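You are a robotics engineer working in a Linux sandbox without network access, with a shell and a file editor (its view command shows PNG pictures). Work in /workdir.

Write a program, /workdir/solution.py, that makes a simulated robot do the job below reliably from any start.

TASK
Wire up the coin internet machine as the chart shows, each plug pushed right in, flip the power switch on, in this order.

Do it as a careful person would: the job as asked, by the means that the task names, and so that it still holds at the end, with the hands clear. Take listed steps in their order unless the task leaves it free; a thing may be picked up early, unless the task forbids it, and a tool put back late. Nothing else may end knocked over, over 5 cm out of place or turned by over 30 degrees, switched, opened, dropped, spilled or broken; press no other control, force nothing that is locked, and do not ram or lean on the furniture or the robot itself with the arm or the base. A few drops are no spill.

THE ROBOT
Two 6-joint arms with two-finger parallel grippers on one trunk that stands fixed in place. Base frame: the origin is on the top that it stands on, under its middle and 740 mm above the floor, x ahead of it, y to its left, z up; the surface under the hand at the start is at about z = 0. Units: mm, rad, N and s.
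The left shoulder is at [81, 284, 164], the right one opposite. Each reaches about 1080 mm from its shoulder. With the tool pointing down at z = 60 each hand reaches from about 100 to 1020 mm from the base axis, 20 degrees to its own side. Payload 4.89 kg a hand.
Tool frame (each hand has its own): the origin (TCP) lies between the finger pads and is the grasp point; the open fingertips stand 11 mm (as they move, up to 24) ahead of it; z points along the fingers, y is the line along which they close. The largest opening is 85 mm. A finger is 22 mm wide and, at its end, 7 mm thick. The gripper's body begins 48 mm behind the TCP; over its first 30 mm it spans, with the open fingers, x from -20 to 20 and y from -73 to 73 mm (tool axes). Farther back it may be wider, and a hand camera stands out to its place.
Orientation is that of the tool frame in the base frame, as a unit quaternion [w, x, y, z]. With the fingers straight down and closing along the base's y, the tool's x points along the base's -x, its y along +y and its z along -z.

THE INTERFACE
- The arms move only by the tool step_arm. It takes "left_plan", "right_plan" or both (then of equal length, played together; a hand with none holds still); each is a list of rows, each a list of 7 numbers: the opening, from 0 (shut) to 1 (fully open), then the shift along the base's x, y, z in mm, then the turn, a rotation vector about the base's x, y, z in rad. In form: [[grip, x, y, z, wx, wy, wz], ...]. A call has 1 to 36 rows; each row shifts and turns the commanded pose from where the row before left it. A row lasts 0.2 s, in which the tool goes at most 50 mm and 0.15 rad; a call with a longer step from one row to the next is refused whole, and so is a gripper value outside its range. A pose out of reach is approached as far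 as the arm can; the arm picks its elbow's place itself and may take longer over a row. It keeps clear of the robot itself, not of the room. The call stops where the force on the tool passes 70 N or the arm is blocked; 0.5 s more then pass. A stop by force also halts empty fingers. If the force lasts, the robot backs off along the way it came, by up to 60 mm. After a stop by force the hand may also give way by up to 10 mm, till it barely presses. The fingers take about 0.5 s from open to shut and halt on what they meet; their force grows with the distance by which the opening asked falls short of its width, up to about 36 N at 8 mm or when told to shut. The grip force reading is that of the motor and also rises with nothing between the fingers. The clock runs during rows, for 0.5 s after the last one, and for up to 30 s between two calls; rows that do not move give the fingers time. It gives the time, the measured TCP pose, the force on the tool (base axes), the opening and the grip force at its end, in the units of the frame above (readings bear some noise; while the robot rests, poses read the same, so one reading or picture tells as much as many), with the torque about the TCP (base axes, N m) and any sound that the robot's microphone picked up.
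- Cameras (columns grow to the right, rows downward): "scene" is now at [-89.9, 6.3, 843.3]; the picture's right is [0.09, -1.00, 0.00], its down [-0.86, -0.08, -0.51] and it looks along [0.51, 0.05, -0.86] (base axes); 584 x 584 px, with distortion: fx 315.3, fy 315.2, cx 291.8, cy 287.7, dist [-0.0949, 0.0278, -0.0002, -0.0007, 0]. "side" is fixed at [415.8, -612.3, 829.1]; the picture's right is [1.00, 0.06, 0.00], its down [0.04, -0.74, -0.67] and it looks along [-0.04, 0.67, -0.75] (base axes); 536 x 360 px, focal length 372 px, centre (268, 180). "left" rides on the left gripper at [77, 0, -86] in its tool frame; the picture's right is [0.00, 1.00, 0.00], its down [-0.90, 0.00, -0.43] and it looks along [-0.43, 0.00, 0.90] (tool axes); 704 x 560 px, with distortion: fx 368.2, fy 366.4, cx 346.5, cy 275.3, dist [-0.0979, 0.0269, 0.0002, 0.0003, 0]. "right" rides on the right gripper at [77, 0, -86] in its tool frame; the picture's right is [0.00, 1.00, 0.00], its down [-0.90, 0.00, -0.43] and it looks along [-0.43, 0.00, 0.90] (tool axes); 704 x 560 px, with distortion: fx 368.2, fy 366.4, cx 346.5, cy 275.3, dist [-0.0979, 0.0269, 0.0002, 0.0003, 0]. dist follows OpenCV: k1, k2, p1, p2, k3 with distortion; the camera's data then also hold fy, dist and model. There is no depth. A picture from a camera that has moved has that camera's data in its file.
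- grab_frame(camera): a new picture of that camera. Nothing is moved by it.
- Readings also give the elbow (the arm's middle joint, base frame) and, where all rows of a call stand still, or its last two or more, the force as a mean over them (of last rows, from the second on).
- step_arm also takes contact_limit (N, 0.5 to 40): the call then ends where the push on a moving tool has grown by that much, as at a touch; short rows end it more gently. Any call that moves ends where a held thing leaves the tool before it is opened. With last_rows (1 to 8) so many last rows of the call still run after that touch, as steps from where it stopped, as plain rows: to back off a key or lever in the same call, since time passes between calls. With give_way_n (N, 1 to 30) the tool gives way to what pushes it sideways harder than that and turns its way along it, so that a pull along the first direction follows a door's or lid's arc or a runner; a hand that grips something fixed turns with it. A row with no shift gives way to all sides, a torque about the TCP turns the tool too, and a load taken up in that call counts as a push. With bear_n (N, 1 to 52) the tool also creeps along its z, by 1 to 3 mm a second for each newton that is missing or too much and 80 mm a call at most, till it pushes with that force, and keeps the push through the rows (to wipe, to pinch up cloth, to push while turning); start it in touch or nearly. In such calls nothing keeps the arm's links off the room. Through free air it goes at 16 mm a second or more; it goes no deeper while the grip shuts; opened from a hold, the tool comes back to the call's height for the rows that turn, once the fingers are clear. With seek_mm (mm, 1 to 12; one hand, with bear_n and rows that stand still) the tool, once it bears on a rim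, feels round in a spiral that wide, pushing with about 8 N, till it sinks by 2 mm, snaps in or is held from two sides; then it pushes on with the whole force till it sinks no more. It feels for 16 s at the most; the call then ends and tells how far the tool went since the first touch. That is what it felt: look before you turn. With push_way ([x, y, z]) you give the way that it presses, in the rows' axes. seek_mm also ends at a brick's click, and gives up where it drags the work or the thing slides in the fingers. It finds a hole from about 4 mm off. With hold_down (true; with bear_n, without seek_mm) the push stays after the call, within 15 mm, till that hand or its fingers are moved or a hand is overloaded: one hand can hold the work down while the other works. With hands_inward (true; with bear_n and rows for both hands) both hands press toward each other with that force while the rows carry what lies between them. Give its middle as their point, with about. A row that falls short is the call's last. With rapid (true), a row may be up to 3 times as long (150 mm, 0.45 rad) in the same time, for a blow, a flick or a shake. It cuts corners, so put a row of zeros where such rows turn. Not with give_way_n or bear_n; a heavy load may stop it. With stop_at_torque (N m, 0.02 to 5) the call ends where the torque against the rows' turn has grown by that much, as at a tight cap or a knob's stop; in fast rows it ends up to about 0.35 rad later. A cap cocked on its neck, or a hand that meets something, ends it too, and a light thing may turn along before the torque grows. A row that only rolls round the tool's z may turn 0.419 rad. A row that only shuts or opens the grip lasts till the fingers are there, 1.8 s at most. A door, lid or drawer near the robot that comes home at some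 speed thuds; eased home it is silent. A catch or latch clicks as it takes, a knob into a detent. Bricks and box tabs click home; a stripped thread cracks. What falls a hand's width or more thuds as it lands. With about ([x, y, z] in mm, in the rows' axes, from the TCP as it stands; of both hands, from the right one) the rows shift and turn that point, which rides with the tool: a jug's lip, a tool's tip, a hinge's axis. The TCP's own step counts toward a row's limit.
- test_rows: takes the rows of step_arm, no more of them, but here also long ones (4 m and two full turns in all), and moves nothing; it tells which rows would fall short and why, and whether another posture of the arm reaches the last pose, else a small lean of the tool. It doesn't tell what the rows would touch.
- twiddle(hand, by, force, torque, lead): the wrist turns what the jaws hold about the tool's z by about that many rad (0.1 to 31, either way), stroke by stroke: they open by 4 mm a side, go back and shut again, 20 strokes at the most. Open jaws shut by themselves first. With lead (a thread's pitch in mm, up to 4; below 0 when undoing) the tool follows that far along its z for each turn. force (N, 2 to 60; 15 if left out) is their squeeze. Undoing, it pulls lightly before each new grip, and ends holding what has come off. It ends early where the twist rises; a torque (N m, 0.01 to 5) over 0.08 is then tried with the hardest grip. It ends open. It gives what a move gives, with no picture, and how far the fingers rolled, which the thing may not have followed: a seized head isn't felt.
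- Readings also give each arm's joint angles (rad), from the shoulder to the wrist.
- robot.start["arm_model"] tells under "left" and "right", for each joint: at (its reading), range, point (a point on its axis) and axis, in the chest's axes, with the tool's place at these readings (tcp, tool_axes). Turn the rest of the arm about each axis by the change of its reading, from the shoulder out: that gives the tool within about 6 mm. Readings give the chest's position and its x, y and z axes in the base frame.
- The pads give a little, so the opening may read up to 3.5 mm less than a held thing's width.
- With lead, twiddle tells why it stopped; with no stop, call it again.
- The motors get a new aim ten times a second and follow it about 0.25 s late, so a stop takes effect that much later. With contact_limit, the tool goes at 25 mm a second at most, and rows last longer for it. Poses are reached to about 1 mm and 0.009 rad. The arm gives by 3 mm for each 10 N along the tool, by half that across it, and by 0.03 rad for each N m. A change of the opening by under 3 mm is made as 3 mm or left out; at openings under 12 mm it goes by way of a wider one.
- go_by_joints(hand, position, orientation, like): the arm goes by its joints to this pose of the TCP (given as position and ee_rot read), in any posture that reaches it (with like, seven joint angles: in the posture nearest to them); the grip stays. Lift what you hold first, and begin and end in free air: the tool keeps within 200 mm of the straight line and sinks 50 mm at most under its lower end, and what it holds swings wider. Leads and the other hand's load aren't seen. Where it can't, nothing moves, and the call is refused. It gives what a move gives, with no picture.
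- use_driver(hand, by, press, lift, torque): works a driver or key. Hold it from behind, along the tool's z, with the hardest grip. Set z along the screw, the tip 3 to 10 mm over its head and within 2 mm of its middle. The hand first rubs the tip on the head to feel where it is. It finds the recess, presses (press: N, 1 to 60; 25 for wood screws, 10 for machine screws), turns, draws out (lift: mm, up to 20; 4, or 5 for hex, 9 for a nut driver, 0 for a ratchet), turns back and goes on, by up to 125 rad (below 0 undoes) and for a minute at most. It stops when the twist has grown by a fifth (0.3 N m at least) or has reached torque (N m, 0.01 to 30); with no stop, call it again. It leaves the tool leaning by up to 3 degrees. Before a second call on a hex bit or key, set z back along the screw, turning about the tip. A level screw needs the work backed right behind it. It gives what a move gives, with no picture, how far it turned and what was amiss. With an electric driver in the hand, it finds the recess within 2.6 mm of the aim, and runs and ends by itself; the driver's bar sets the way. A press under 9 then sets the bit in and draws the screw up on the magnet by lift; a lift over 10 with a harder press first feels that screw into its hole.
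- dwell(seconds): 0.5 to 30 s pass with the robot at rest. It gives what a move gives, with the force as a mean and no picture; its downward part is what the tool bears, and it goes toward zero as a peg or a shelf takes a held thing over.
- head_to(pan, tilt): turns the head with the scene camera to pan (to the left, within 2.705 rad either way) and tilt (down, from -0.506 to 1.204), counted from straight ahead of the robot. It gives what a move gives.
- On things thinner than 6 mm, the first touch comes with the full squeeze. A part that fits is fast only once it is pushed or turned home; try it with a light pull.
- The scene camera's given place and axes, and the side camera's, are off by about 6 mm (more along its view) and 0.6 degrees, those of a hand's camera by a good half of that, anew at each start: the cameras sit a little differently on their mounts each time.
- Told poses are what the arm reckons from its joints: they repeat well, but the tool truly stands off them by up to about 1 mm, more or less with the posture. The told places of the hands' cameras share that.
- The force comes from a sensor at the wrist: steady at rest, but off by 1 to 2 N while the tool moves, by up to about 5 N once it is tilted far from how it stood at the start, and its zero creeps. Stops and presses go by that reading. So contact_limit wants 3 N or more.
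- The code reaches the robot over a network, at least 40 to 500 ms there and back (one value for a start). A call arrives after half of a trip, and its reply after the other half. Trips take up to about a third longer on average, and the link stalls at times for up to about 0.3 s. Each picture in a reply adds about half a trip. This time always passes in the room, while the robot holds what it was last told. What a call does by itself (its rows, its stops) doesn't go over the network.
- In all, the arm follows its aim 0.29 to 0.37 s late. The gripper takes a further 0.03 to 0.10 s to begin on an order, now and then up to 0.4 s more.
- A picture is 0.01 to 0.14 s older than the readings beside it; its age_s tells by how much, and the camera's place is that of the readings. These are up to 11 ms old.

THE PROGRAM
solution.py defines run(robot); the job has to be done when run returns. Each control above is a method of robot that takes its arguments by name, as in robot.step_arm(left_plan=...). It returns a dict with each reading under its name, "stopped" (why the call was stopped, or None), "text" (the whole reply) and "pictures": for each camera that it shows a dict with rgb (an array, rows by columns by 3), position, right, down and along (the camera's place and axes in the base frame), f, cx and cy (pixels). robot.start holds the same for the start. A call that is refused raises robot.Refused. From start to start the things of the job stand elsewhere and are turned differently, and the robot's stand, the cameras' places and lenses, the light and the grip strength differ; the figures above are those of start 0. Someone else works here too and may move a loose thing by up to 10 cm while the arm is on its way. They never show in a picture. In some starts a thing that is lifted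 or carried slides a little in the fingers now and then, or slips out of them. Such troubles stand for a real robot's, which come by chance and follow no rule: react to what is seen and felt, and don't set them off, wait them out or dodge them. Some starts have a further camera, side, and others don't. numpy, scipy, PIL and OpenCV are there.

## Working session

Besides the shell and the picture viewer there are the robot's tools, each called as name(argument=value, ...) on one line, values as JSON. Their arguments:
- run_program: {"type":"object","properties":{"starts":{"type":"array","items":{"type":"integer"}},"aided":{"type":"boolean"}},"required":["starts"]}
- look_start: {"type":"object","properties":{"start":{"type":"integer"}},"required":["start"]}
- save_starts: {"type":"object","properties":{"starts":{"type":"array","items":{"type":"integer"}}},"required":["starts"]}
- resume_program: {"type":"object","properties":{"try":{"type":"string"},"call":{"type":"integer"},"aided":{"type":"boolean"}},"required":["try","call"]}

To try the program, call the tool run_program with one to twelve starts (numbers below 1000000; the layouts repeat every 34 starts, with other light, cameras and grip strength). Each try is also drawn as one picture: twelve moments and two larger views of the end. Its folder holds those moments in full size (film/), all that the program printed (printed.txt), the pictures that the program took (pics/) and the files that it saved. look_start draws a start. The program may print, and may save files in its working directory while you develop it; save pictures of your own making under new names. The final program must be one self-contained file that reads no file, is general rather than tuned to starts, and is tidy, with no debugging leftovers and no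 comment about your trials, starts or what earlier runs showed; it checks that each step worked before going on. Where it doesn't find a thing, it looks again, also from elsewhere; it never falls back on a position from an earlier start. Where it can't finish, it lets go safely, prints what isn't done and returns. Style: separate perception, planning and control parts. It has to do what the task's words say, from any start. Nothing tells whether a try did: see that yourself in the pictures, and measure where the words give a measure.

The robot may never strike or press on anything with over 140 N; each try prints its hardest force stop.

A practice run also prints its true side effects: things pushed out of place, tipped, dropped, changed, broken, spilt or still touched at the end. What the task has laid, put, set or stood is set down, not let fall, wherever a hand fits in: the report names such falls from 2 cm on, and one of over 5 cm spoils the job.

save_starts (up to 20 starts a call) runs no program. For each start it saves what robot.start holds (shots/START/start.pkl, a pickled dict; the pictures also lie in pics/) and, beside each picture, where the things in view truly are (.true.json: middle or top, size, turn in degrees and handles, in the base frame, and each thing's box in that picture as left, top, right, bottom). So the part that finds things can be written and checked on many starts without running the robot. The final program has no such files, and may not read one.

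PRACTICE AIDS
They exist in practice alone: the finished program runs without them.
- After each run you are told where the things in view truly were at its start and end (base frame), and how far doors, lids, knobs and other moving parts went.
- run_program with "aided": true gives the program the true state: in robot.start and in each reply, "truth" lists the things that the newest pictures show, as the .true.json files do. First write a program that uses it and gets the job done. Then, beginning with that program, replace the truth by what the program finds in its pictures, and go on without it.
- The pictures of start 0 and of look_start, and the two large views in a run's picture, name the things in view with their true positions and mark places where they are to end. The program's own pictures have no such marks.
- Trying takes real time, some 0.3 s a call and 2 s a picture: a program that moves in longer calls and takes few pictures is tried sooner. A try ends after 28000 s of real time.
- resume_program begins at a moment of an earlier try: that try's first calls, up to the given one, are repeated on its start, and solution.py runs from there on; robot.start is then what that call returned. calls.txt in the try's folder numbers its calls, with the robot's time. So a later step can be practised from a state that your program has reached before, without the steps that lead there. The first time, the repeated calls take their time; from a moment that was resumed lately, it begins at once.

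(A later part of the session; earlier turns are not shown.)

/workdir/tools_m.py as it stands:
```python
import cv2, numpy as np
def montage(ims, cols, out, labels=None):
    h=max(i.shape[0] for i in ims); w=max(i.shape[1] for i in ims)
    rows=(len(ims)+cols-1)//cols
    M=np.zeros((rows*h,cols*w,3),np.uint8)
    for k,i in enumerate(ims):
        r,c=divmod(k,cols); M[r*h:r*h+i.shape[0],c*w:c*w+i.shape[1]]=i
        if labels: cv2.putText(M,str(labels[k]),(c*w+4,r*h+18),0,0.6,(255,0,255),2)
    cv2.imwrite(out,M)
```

View /workdir/tmp/a.png

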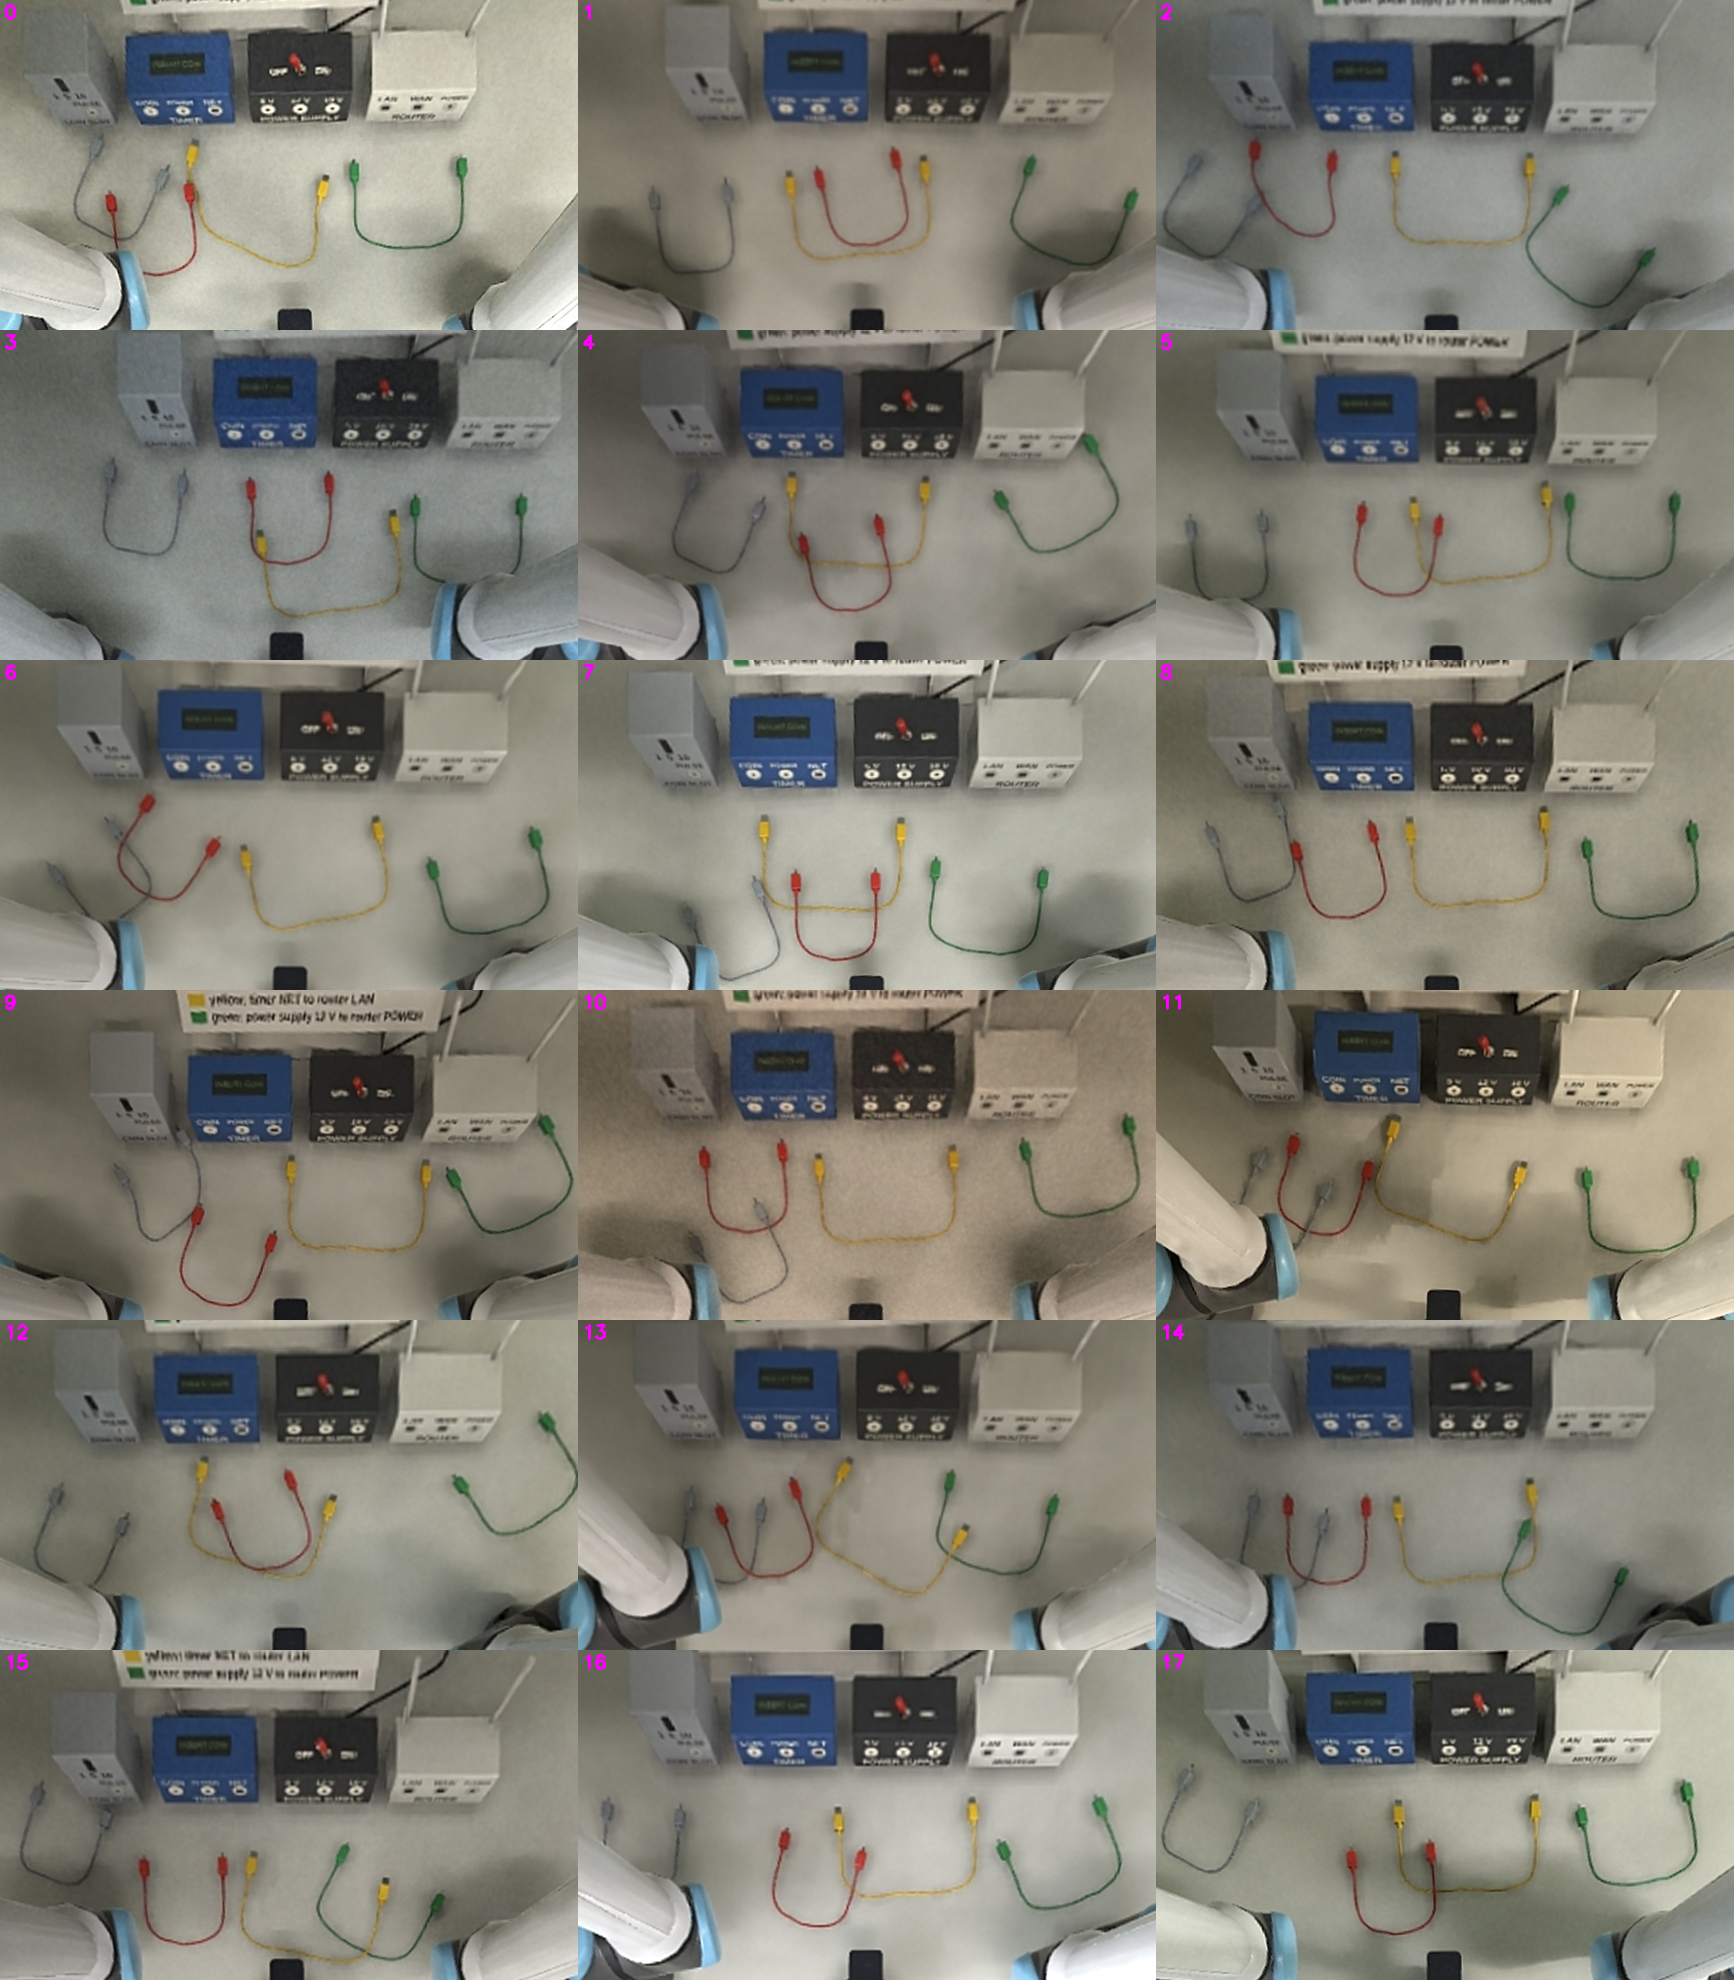

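View /workdir/tmp/b.png

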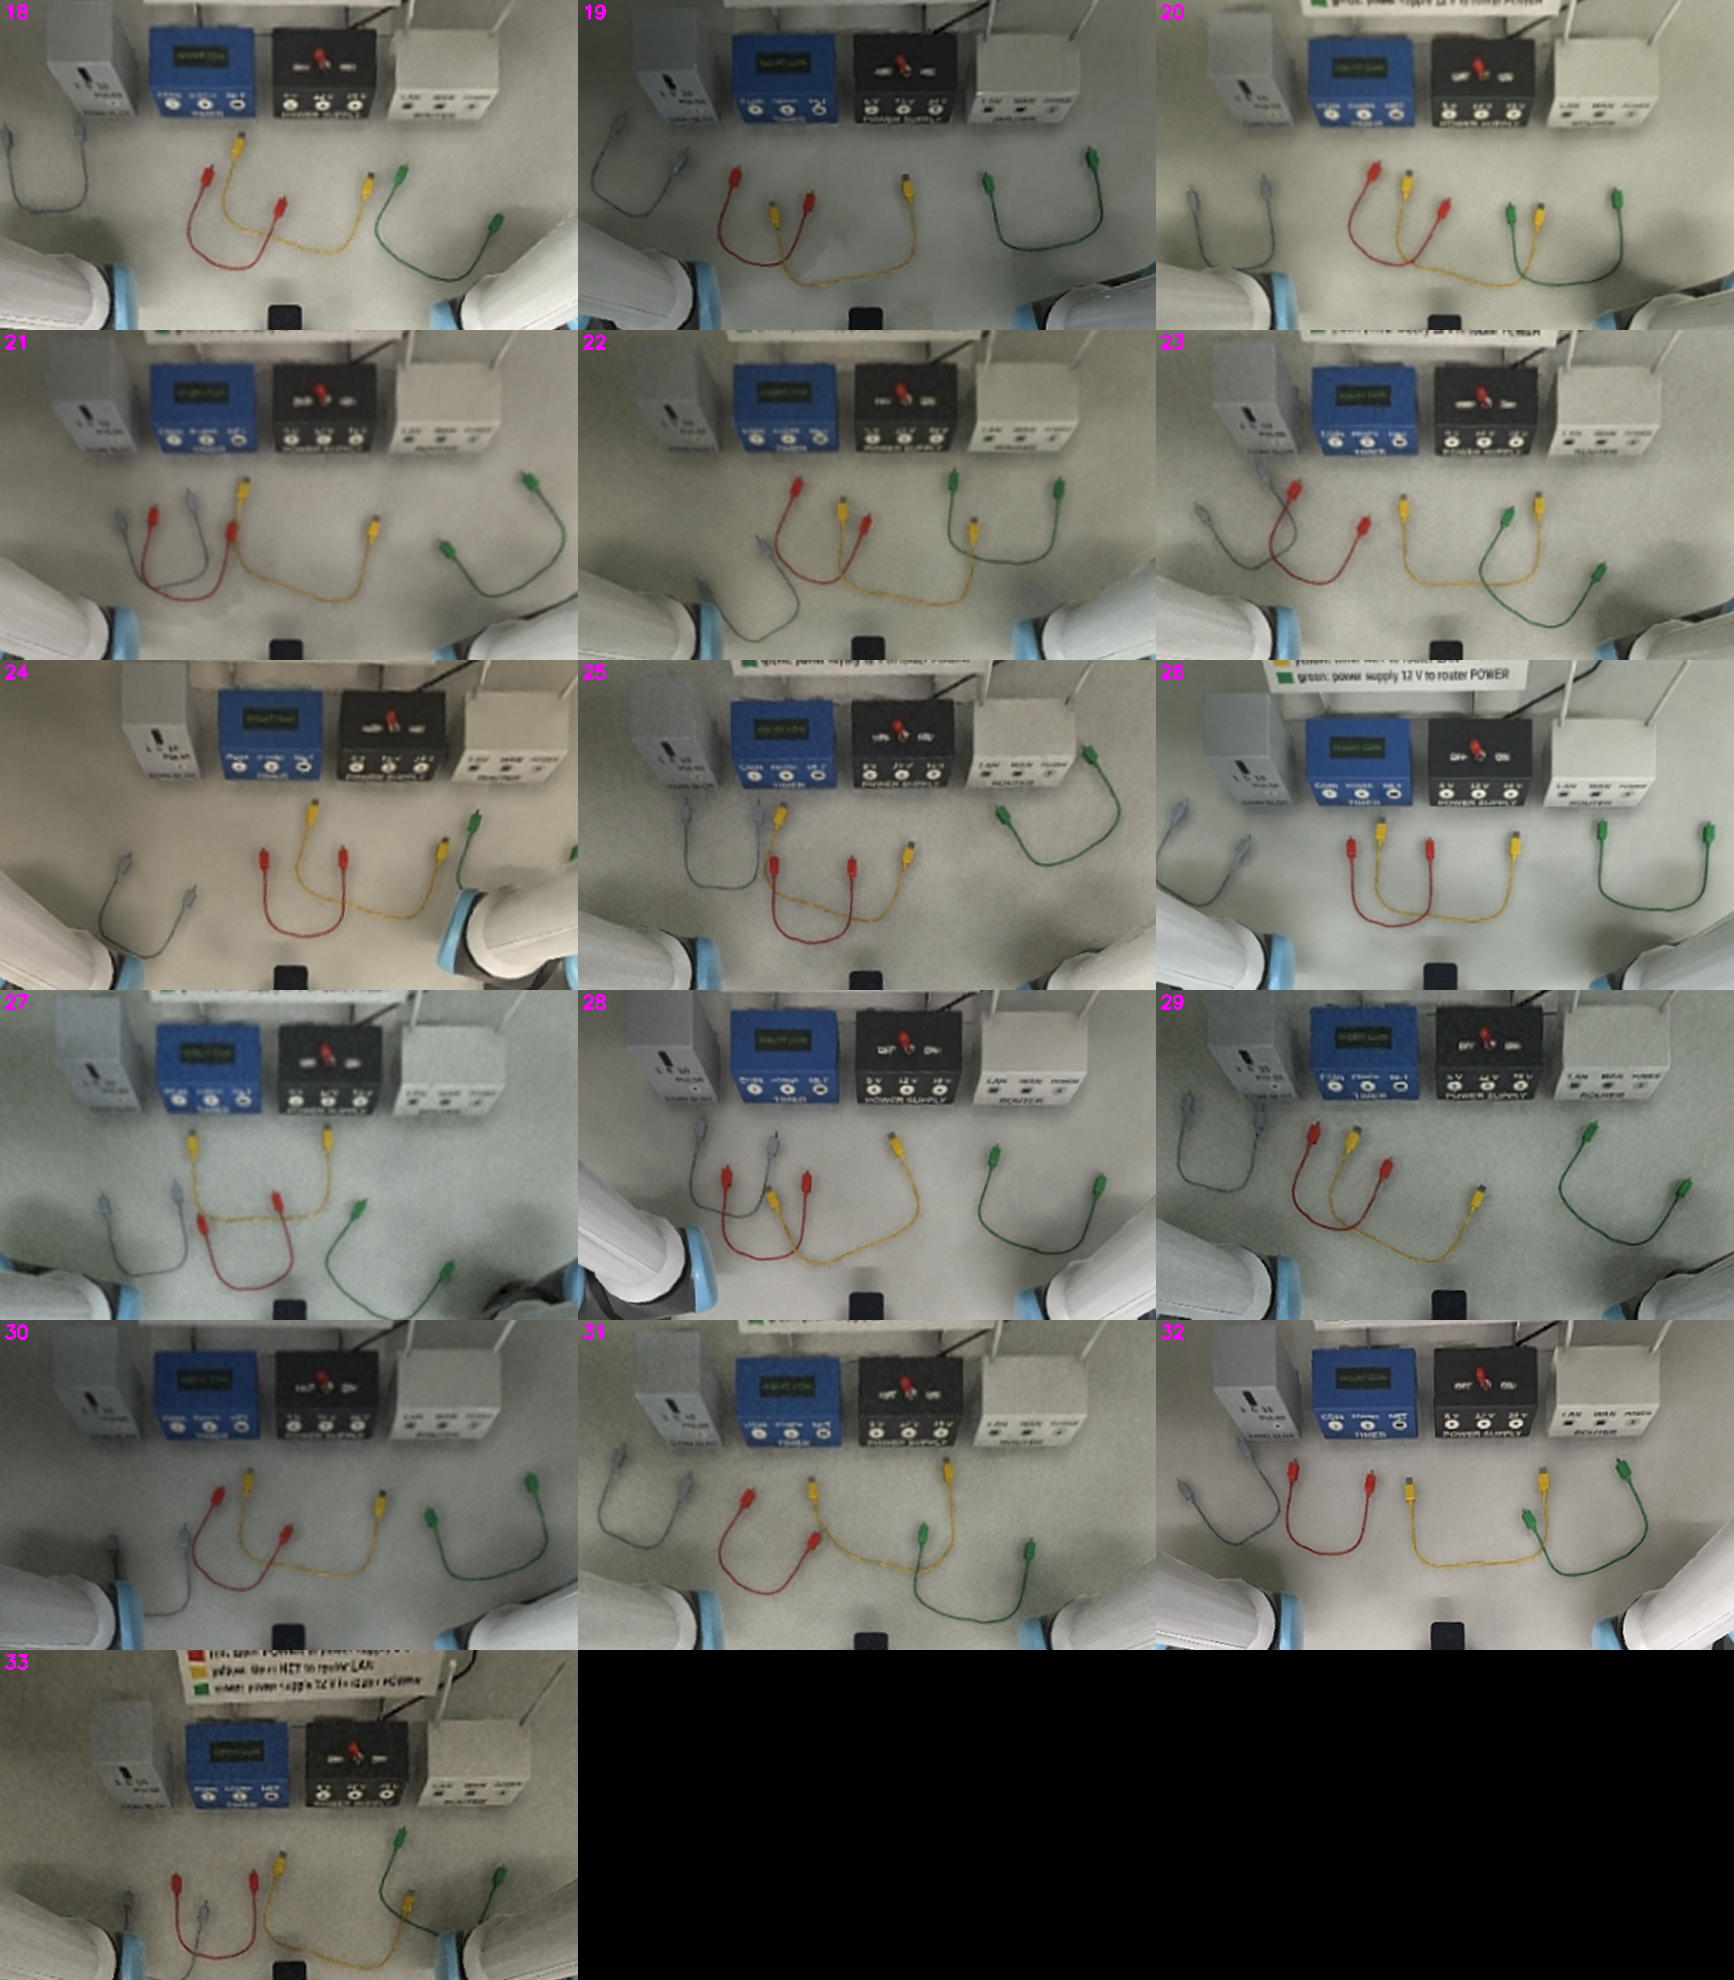

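View /workdir/tmp/c.png

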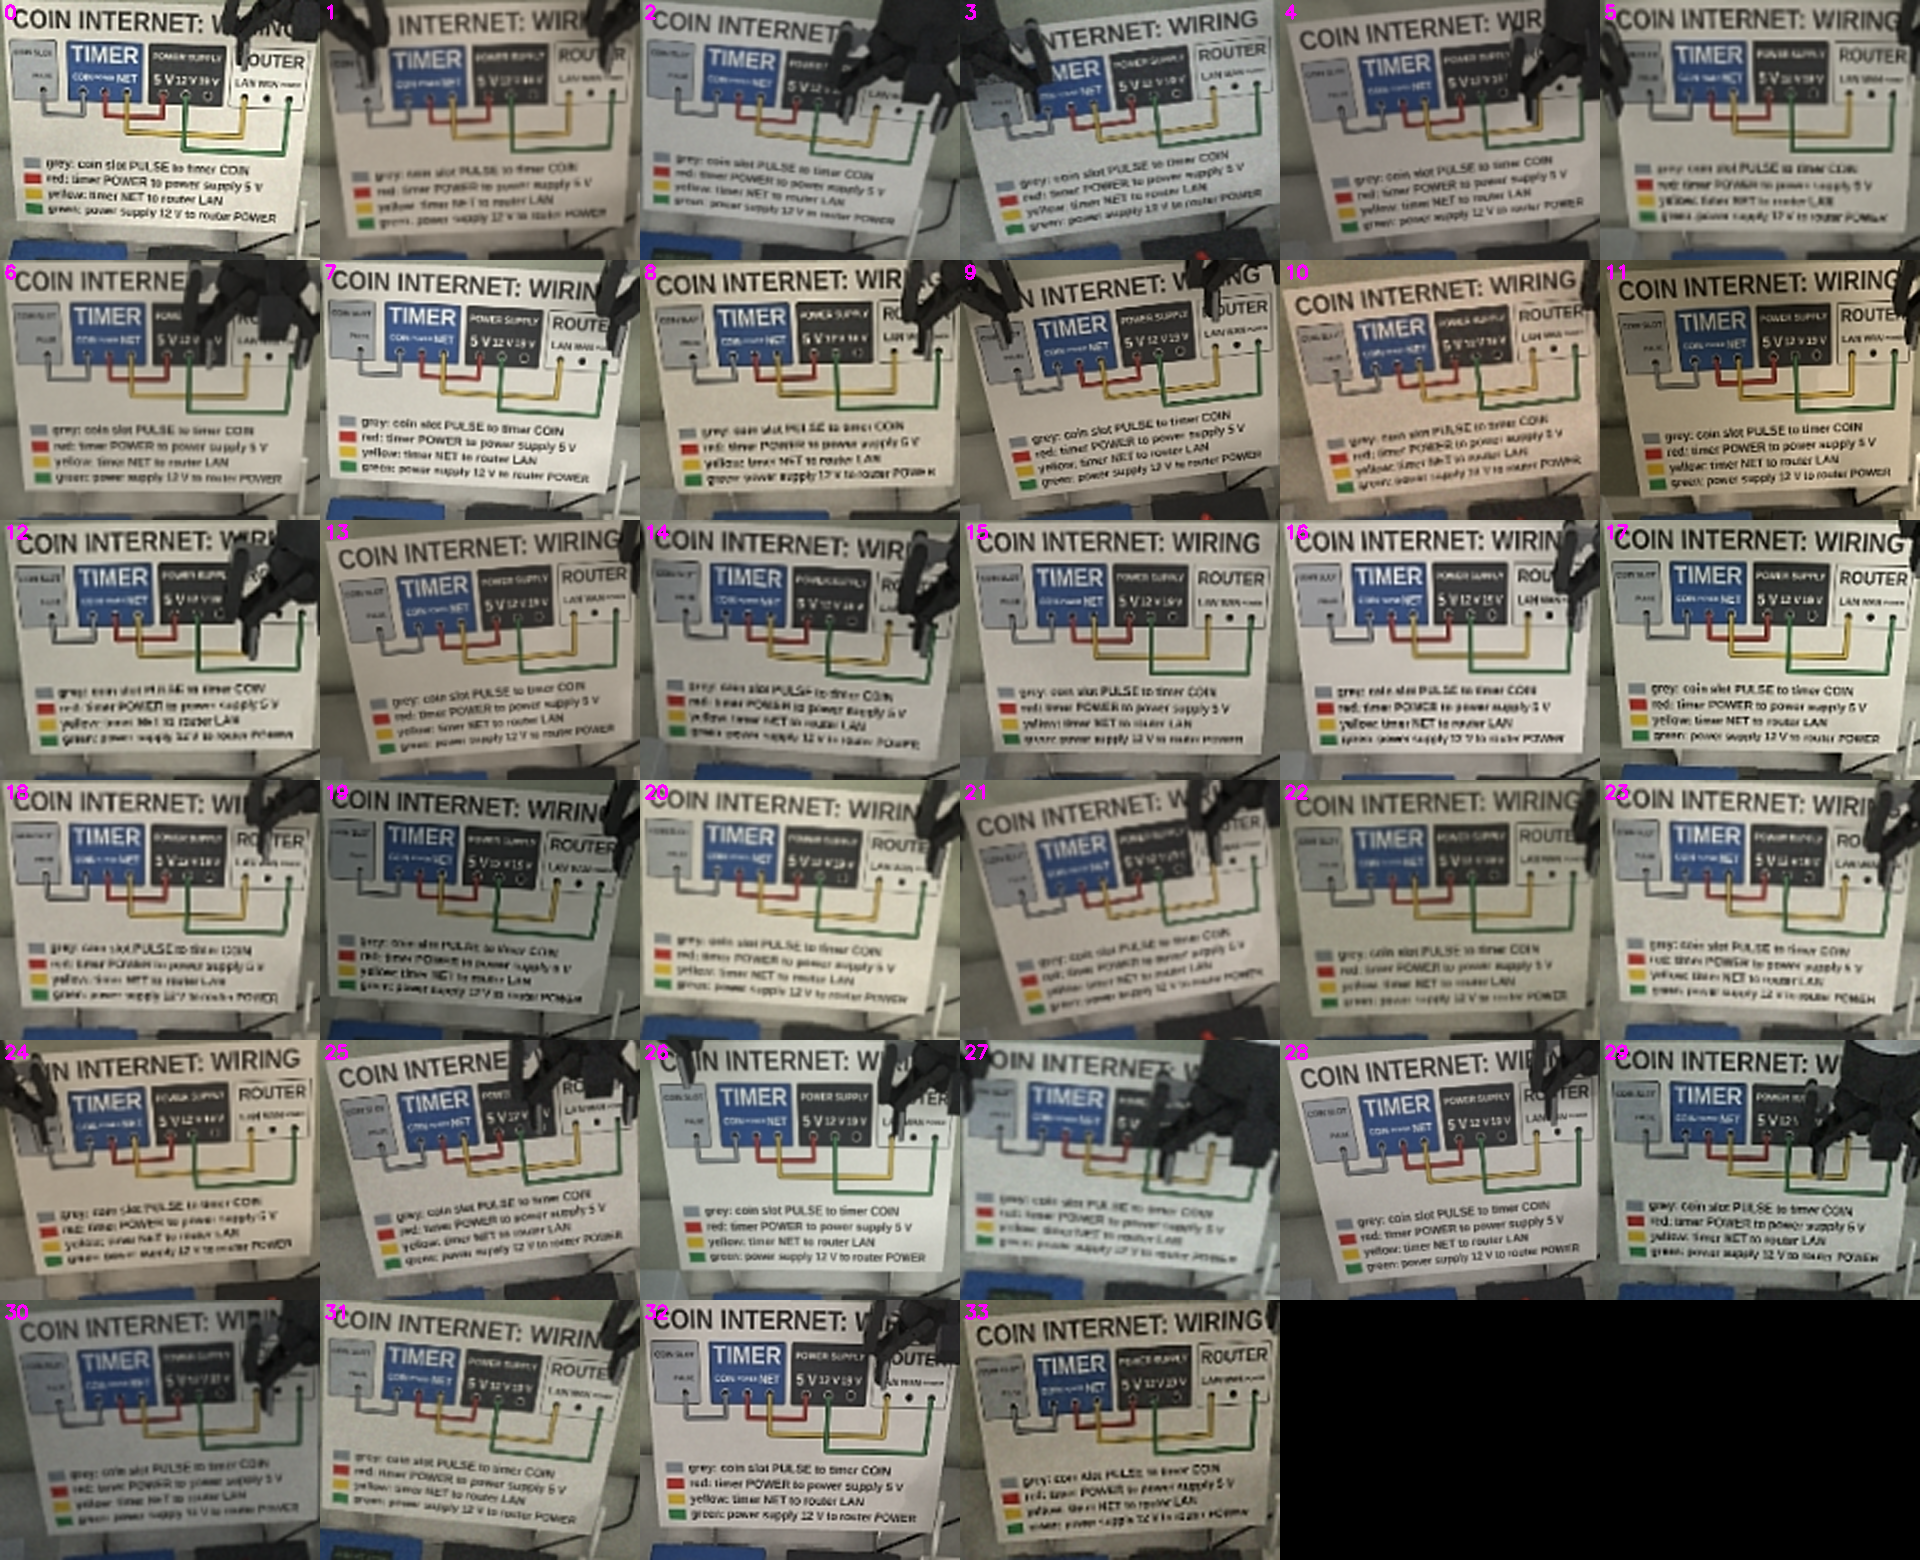

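```bash
cd /workdir; cat > solution.py <<'E'
import numpy as np, os, sys, time, pickle
from scipy.spatial.transform import Rotation as Rot
def R_of(q): return Rot.from_quat([q[1],q[2],q[3],q[0]]).as_matrix()
DOWN=np.diag([-1.,1,-1])
def ori(tilt,yaw=0): return Rot.from_euler('z',yaw,degrees=True).as_matrix()@Rot.from_euler('y',-tilt,degrees=True).as_matrix()@DOWN
class A:
    def __init__(s,robot): s.r=robot; s.last=robot.start; s.g={'left':1,'right':1}
    def move(s,h,p,R,g=None,**kw):
        p0=np.array(s.last[h+'_position']);R0=R_of(s.last[h+'_ee_rot'])
        if g is not None: s.g[h]=g
        d=np.array(p)-p0; w=Rot.from_matrix(R@R0.T).as_rotvec()
        n=int(max(1,np.ceil(np.linalg.norm(d)/45),np.ceil(np.linalg.norm(w)/.14)))
        rows=[[s.g[h],*(d/n),*(w/n)] for _ in range(n)]+[[s.g[h],0,0,0,0,0,0]]
        t=time.time()
        s.last=s.r.step_arm(**{h+'_plan':rows},**kw)
        print(h,p,s.last[h+'_position'],s.last['stopped'],list(s.last['pictures']),s.last['time_s'],time.time()-t)
        return s.last
def run(robot):
    print(os.getcwd(),os.listdir('.'),sys.path, [m for m in dir(robot) if not m.startswith('_')])
    print(robot.start.get('truth'))
    a=A(robot)
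    r=a.move('left',[350,300,150],ori(0))
    print(r['text'])
    r=robot.grab_frame(camera='left'); print(r['text'], r.keys())
    a.move('left',[380,290,70],ori(25)); robot.grab_frame(camera='left')
    a.move('left',[380,160,70],ori(25)); robot.grab_frame(camera='left')
    a.move('left',[335,229,45],ori(0,-26)); robot.grab_frame(camera='left')
    a.move('left',[303,183,45],ori(0,7)); robot.grab_frame(camera='left')
    a.move('left',[365,176,45],ori(15,-16)); robot.grab_frame(camera='left')
    robot.grab_frame(camera='side');robot.grab_frame(camera='scene')
    a.move('left',[350,350,300],ori(0))
    a.move('right',[350,-100,200],ori(0)); robot.grab_frame(camera='right')
    a.move('right',[380,-15,70],ori(25)); robot.grab_frame(camera='right')
    a.move('right',[380,-190,70],ori(25)); robot.grab_frame(camera='right')
    robot.grab_frame(camera='side');robot.grab_frame(camera='scene')
    a.move('right',[335,-111,45],ori(0)); robot.grab_frame(camera='right')
    a.move('right',[307,-54,45],ori(0,-16),g=0.2); robot.grab_frame(camera='right')
    a.move('right',[400,-15,150],ori(0),g=0); robot.grab_frame(camera='right')
E
```

```text
(no output)
```

run_program(starts=[0], aided=true)

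```text
start 0: the program ran to its end; ended at 34 s after 29 calls; force stops 0; side effects: none; picture: runs/003_start0/film.png
truly, at the start (base frame, mm): grey lead middle [276.0, 329.0, 3.0]; grey plug middle [389.0, 346.0, 7.0], turned -116.0 degrees; grey plug middle [331.0, 229.0, 7.0], turned -116.0 degrees; red lead middle [204.0, 242.0, 4.0]; red plug middle [287.0, 322.0, 7.0], turned -83.0 degrees; red plug middle [303.0, 183.0, 7.0], turned -83.0 degrees; yellow lead middle [234.0, 67.0, 3.0]; yellow plug middle [373.0, 176.0, 7.0], turned -106.0 degrees; yellow plug middle [307.0, -54.0, 7.0], turned -106.0 degrees; green lead middle [240.0, -209.0, 3.0]; green plug middle [335.0, -111.0, 7.0], turned -88.0 degrees; green plug middle [341.0, -301.0, 7.0], turned -88.0 degrees; power switch middle [463.0, -7.0, 100.0], turned to -25.0 degrees (shut -25.0, open 25.0); wiring chart middle [667.0, 67.0, 163.0], turned -89.0 degrees
truly, at the end (base frame, mm): grey lead middle [276.0, 329.0, 3.0]; grey plug middle [389.0, 346.0, 7.0], turned -116.0 degrees; grey plug middle [331.0, 229.0, 7.0], turned -116.0 degrees; red lead middle [204.0, 242.0, 4.0]; red plug middle [287.0, 322.0, 7.0], turned -83.0 degrees; red plug middle [303.0, 183.0, 7.0], turned -83.0 degrees; yellow lead middle [234.0, 67.0, 3.0]; yellow plug middle [373.0, 176.0, 7.0], turned -106.0 degrees; yellow plug middle [307.0, -54.0, 7.0], turned -106.0 degrees; green lead middle [240.0, -209.0, 3.0]; green plug middle [335.0, -111.0, 7.0], turned -88.0 degrees; green plug middle [341.0, -301.0, 7.0], turned -88.0 degrees; power switch middle [463.0, -7.0, 100.0], turned to -25.0 degrees (shut -25.0, open 25.0); wiring chart middle [667.0, 67.0, 163.0], turned -89.0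 degrees
truly, parts that move: power switch turns from -25 (shut) to 25 (open) degrees: -25 at the start, -25 to -25 on the way, -25 at the end
-123.0, 2.0], [223.0, -289.0, 2.0]], 'top_z': 7.0}, {'name': 'green plug', 'centre': [335.0, -111.0, 7.0], 'size': [16.0, 14.0, 48.0], 'yaw': -88.0, 'tilt': 90, 'foot_top_z': [0.0, 14.0]}, {'name': 'green plug', 'centre': [341.0, -301.0, 7.0], 'size': [16.0, 14.0, 48.0], 'yaw': -88.0, 'tilt': 90, 'foot_top_z': [0.0, 14.0]}, {'name': 'power switch', 'centre': [463.0, -7.0, 100.0], 'handles': [[463.0, -5.0, 104.0]], 'moves': 'turns', 'axis': [1.0, 0.0, 0.0], 'pivot': [463.0, -15.0, 82.0], 'now': -25.0, 'shut_open': [-25.0, 25.0]}, {'name': 'wiring chart', 'centre': [667.0, 67.0, 163.0], 'size': [420.0, 183.0, 325.0], 'yaw': -89.0, 'tilt': 0, 'foot_top_z': [0.0, 325.0]}]
left [350, 300, 150] [349.5, 300.1, 149.7] None [] 2.5 1.8843276500701904
time_s: 2.5
left_position: [349.5, 300.1, 149.7]
left_ee_rot: [0.001, 0.0, 1.0, 0.0]
left_contact_force: [0.1, -0.1, 0.0]
left_torque: [0.01, 0.01, 0.01]
left_gripper_width: 85.2
left_grip_force: 0.1
left_joint angles: [-0.049, -0.424, 0.0, 2.414, 1.991, 1.571, -0.049]
left_elbow: [-114.1, 404.8, 551.9]
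right_position: [554.6, -84.4, 375.2]
right_ee_rot: [0.0, 0.0, 1.0, 0.0]
right_contact_force: [0.0, 0.2, 0.3]
right_torque: [-0.03, -0.01, 0.0]
right_gripper_width: 85.2
right_grip_force: 0.0
right_joint angles: [0.37, 0.218, 0.0, 1.255, 1.473, 1.571, 0.37]
right_elbow: [143.1, -380.1, 579.1]
left joints allow a turn about the tool's z of: [2.967, -2.967]
chest position: [-0.2, 0.1, 164.0]
chest axes: [[1.0, 0.0, 0.0], [0.0, 1.0, 0.0], [0.0, 0.0, 1.0]]
head pan, tilt: [0.089, 1.035]
taken dict_keys(['stopped', 'text', 'taken', 'truth', 'pictures'])
left [380, 290, 70] [381.2, 289.8, 70.2] None [] 4.9 1.4788498878479004
left [380, 160, 70] [379.1, 159.7, 69.3] None [] 7.2 1.2421059608459473
left [335, 229, 45] [335.4, 229.3, 45.2] None [] 9.8 1.4705371856689453
left [303, 183, 45] [303.1, 183.4, 44.9] None [] 12.4 1.2884247303009033
left [365, 176, 45] [364.9, 175.5, 45.4] None [] 14.8 1.2113878726959229
left [350, 350, 300] [350.0, 349.7, 300.4] None [] 18.6 1.279538631439209
right [350, -100, 200] [349.9, -100.1, 199.9] None [] 21.0 1.100820541381836
right [380, -15, 70] [379.6, -14.6, 69.7] None [] 23.4 1.2039318084716797
right [380, -190, 70] [380.1, -190.3, 70.5] None [] 25.8 1.1597480773925781
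right [335, -111, 45] [335.0, -111.3, 45.4] None [] 29.1 1.0936200618743896
right [307, -54, 45] [306.8, -54.1, 44.1] None [] 31.1 0.9217638969421387
right [400, -15, 150] [400.5, -15.4, 150.5] None [] 33.5 1.4063360691070557
```

```bash
cd /workdir; ls runs/003_start0 runs/003_start0/*/; head -c 1200 runs/003_start0/printed.txt; cat runs/003_start0/calls.txt | cut -c1-200 | head; python3 -c "
from tools_m import *
import glob
fs=sorted(glob.glob('runs/003_start0/pics/*.png'));print(fs)
f=[x for x in fs if ('left' in x or 'right' in x) and '000' not in x]
montage([cv2.imread(x) for x in f[:6]],2,'tmp/a.png',[x.split('/')[-1] for x in f[:6]])
montage([cv2.imread(x) for x in f[6:]],2,'tmp/b.png',[x.split('/')[-1] for x in f[6:]])
"
```

```text
runs/003_start0:
calls.txt
film
film.png
pics
printed.txt
solution.py

runs/003_start0/film/:
00_0s.png
01_5s.png
02_5s.png
03_12s.png
04_16s.png
05_21s.png
06_21s.png
07_26s.png
08_27s.png
09_33s.png
10_33s.png
11_34s.png

runs/003_start0/pics/:
000_left.json
000_left.png
000_right.json
000_right.png
000_scene.json
000_scene.png
000_side.json
000_side.png
002_left.json
002_left.png
004_left.json
004_left.png
007_left.json
007_left.png
009_left.json
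009_left.png
012_left.json
012_left.png
014_left.json
014_left.png
015_side.json
015_side.png
016_scene.json
016_scene.png
020_right.json
020_right.png
022_right.json
022_right.png
024_right.json
024_right.png
026_side.json
026_side.png
027_scene.json
027_scene.png
029_right.json
029_right.png
031_right.json
031_right.png
034_right.json
034_right.png
[{'name': 'grey lead', 'centre': [276.0, 329.0, 3.0], 'corners': [[367.0, 357.0, 7.0], [273.0, 388.0, 2.0], [226.0, 296.0, 2.0], [309.0, 240.0, 7.0]], 'top_z': 7.0}, {'name': 'grey plug', 'centre': [389.0, 346.0, 7.0], 'size': [16.0, 14.0, 52.0], 'yaw': -116.0, 'tilt': 90, 'foot_top_z': [0.0, 14.0]}, {'name': 'grey plug', 'centre': [331.0, 229.0, 7.0], 'size': [16.0, 14.0, 52.0], 'yaw': -116.0, 'tilt': 90, 'foot_top_z': [0.0, 14.0]}, {'name': 'red lead', 'centre': [204.0, 242.0, 4.0], 'corners': [[282.0, 180.0, 7.0], [265.0, 320.0, 8.0], [173.0, 293.0, 3.0], [185.0, 183.0, 2.0]], 'top_z': 8.0}, {'name': 'red plug', 'centre': [287.0, 322.0, 7.0], 'size': [16.0, 14.0, 48.0], 'yaw': -83.0, 'tilt': 89, 'foot_to1 2.5 s step_arm
2 2.8 s grab_frame
3 4.9 s step_arm
4 5.2 s grab_frame
5 7.2 s step_arm
6 7.5 s grab_frame
7 9.8 s step_arm
8 10.1 s grab_frame
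9 12.4 s step_arm
10 12.7 s grab_frame
['runs/003_start0/pics/000_left.png', 'runs/003_start0/pics/000_right.png', 'runs/003_start0/pics/000_scene.png', 'runs/003_start0/pics/000_side.png', 'runs/003_start0/pics/002_left.png', 'runs/003_start0/pics/004_left.png', 'runs/003_start0/pics/007_left.png', 'runs/003_start0/pics/009_left.png', 'runs/003_start0/pics/012_left.png', 'runs/003_start0/pics/014_left.png', 'runs/003_start0/pics/015_side.png', 'runs/003_start0/pics/016_scene.png', 'runs/003_start0/pics/020_right.png', 'runs/003_start0/pics/022_right.png', 'runs/003_start0/pics/024_right.png', 'runs/003_start0/pics/026_side.png', 'runs/003_start0/pics/027_scene.png', 'runs/003_start0/pics/029_right.png', 'runs/003_start0/pics/031_right.png', 'runs/003_start0/pics/034_right.png']
```

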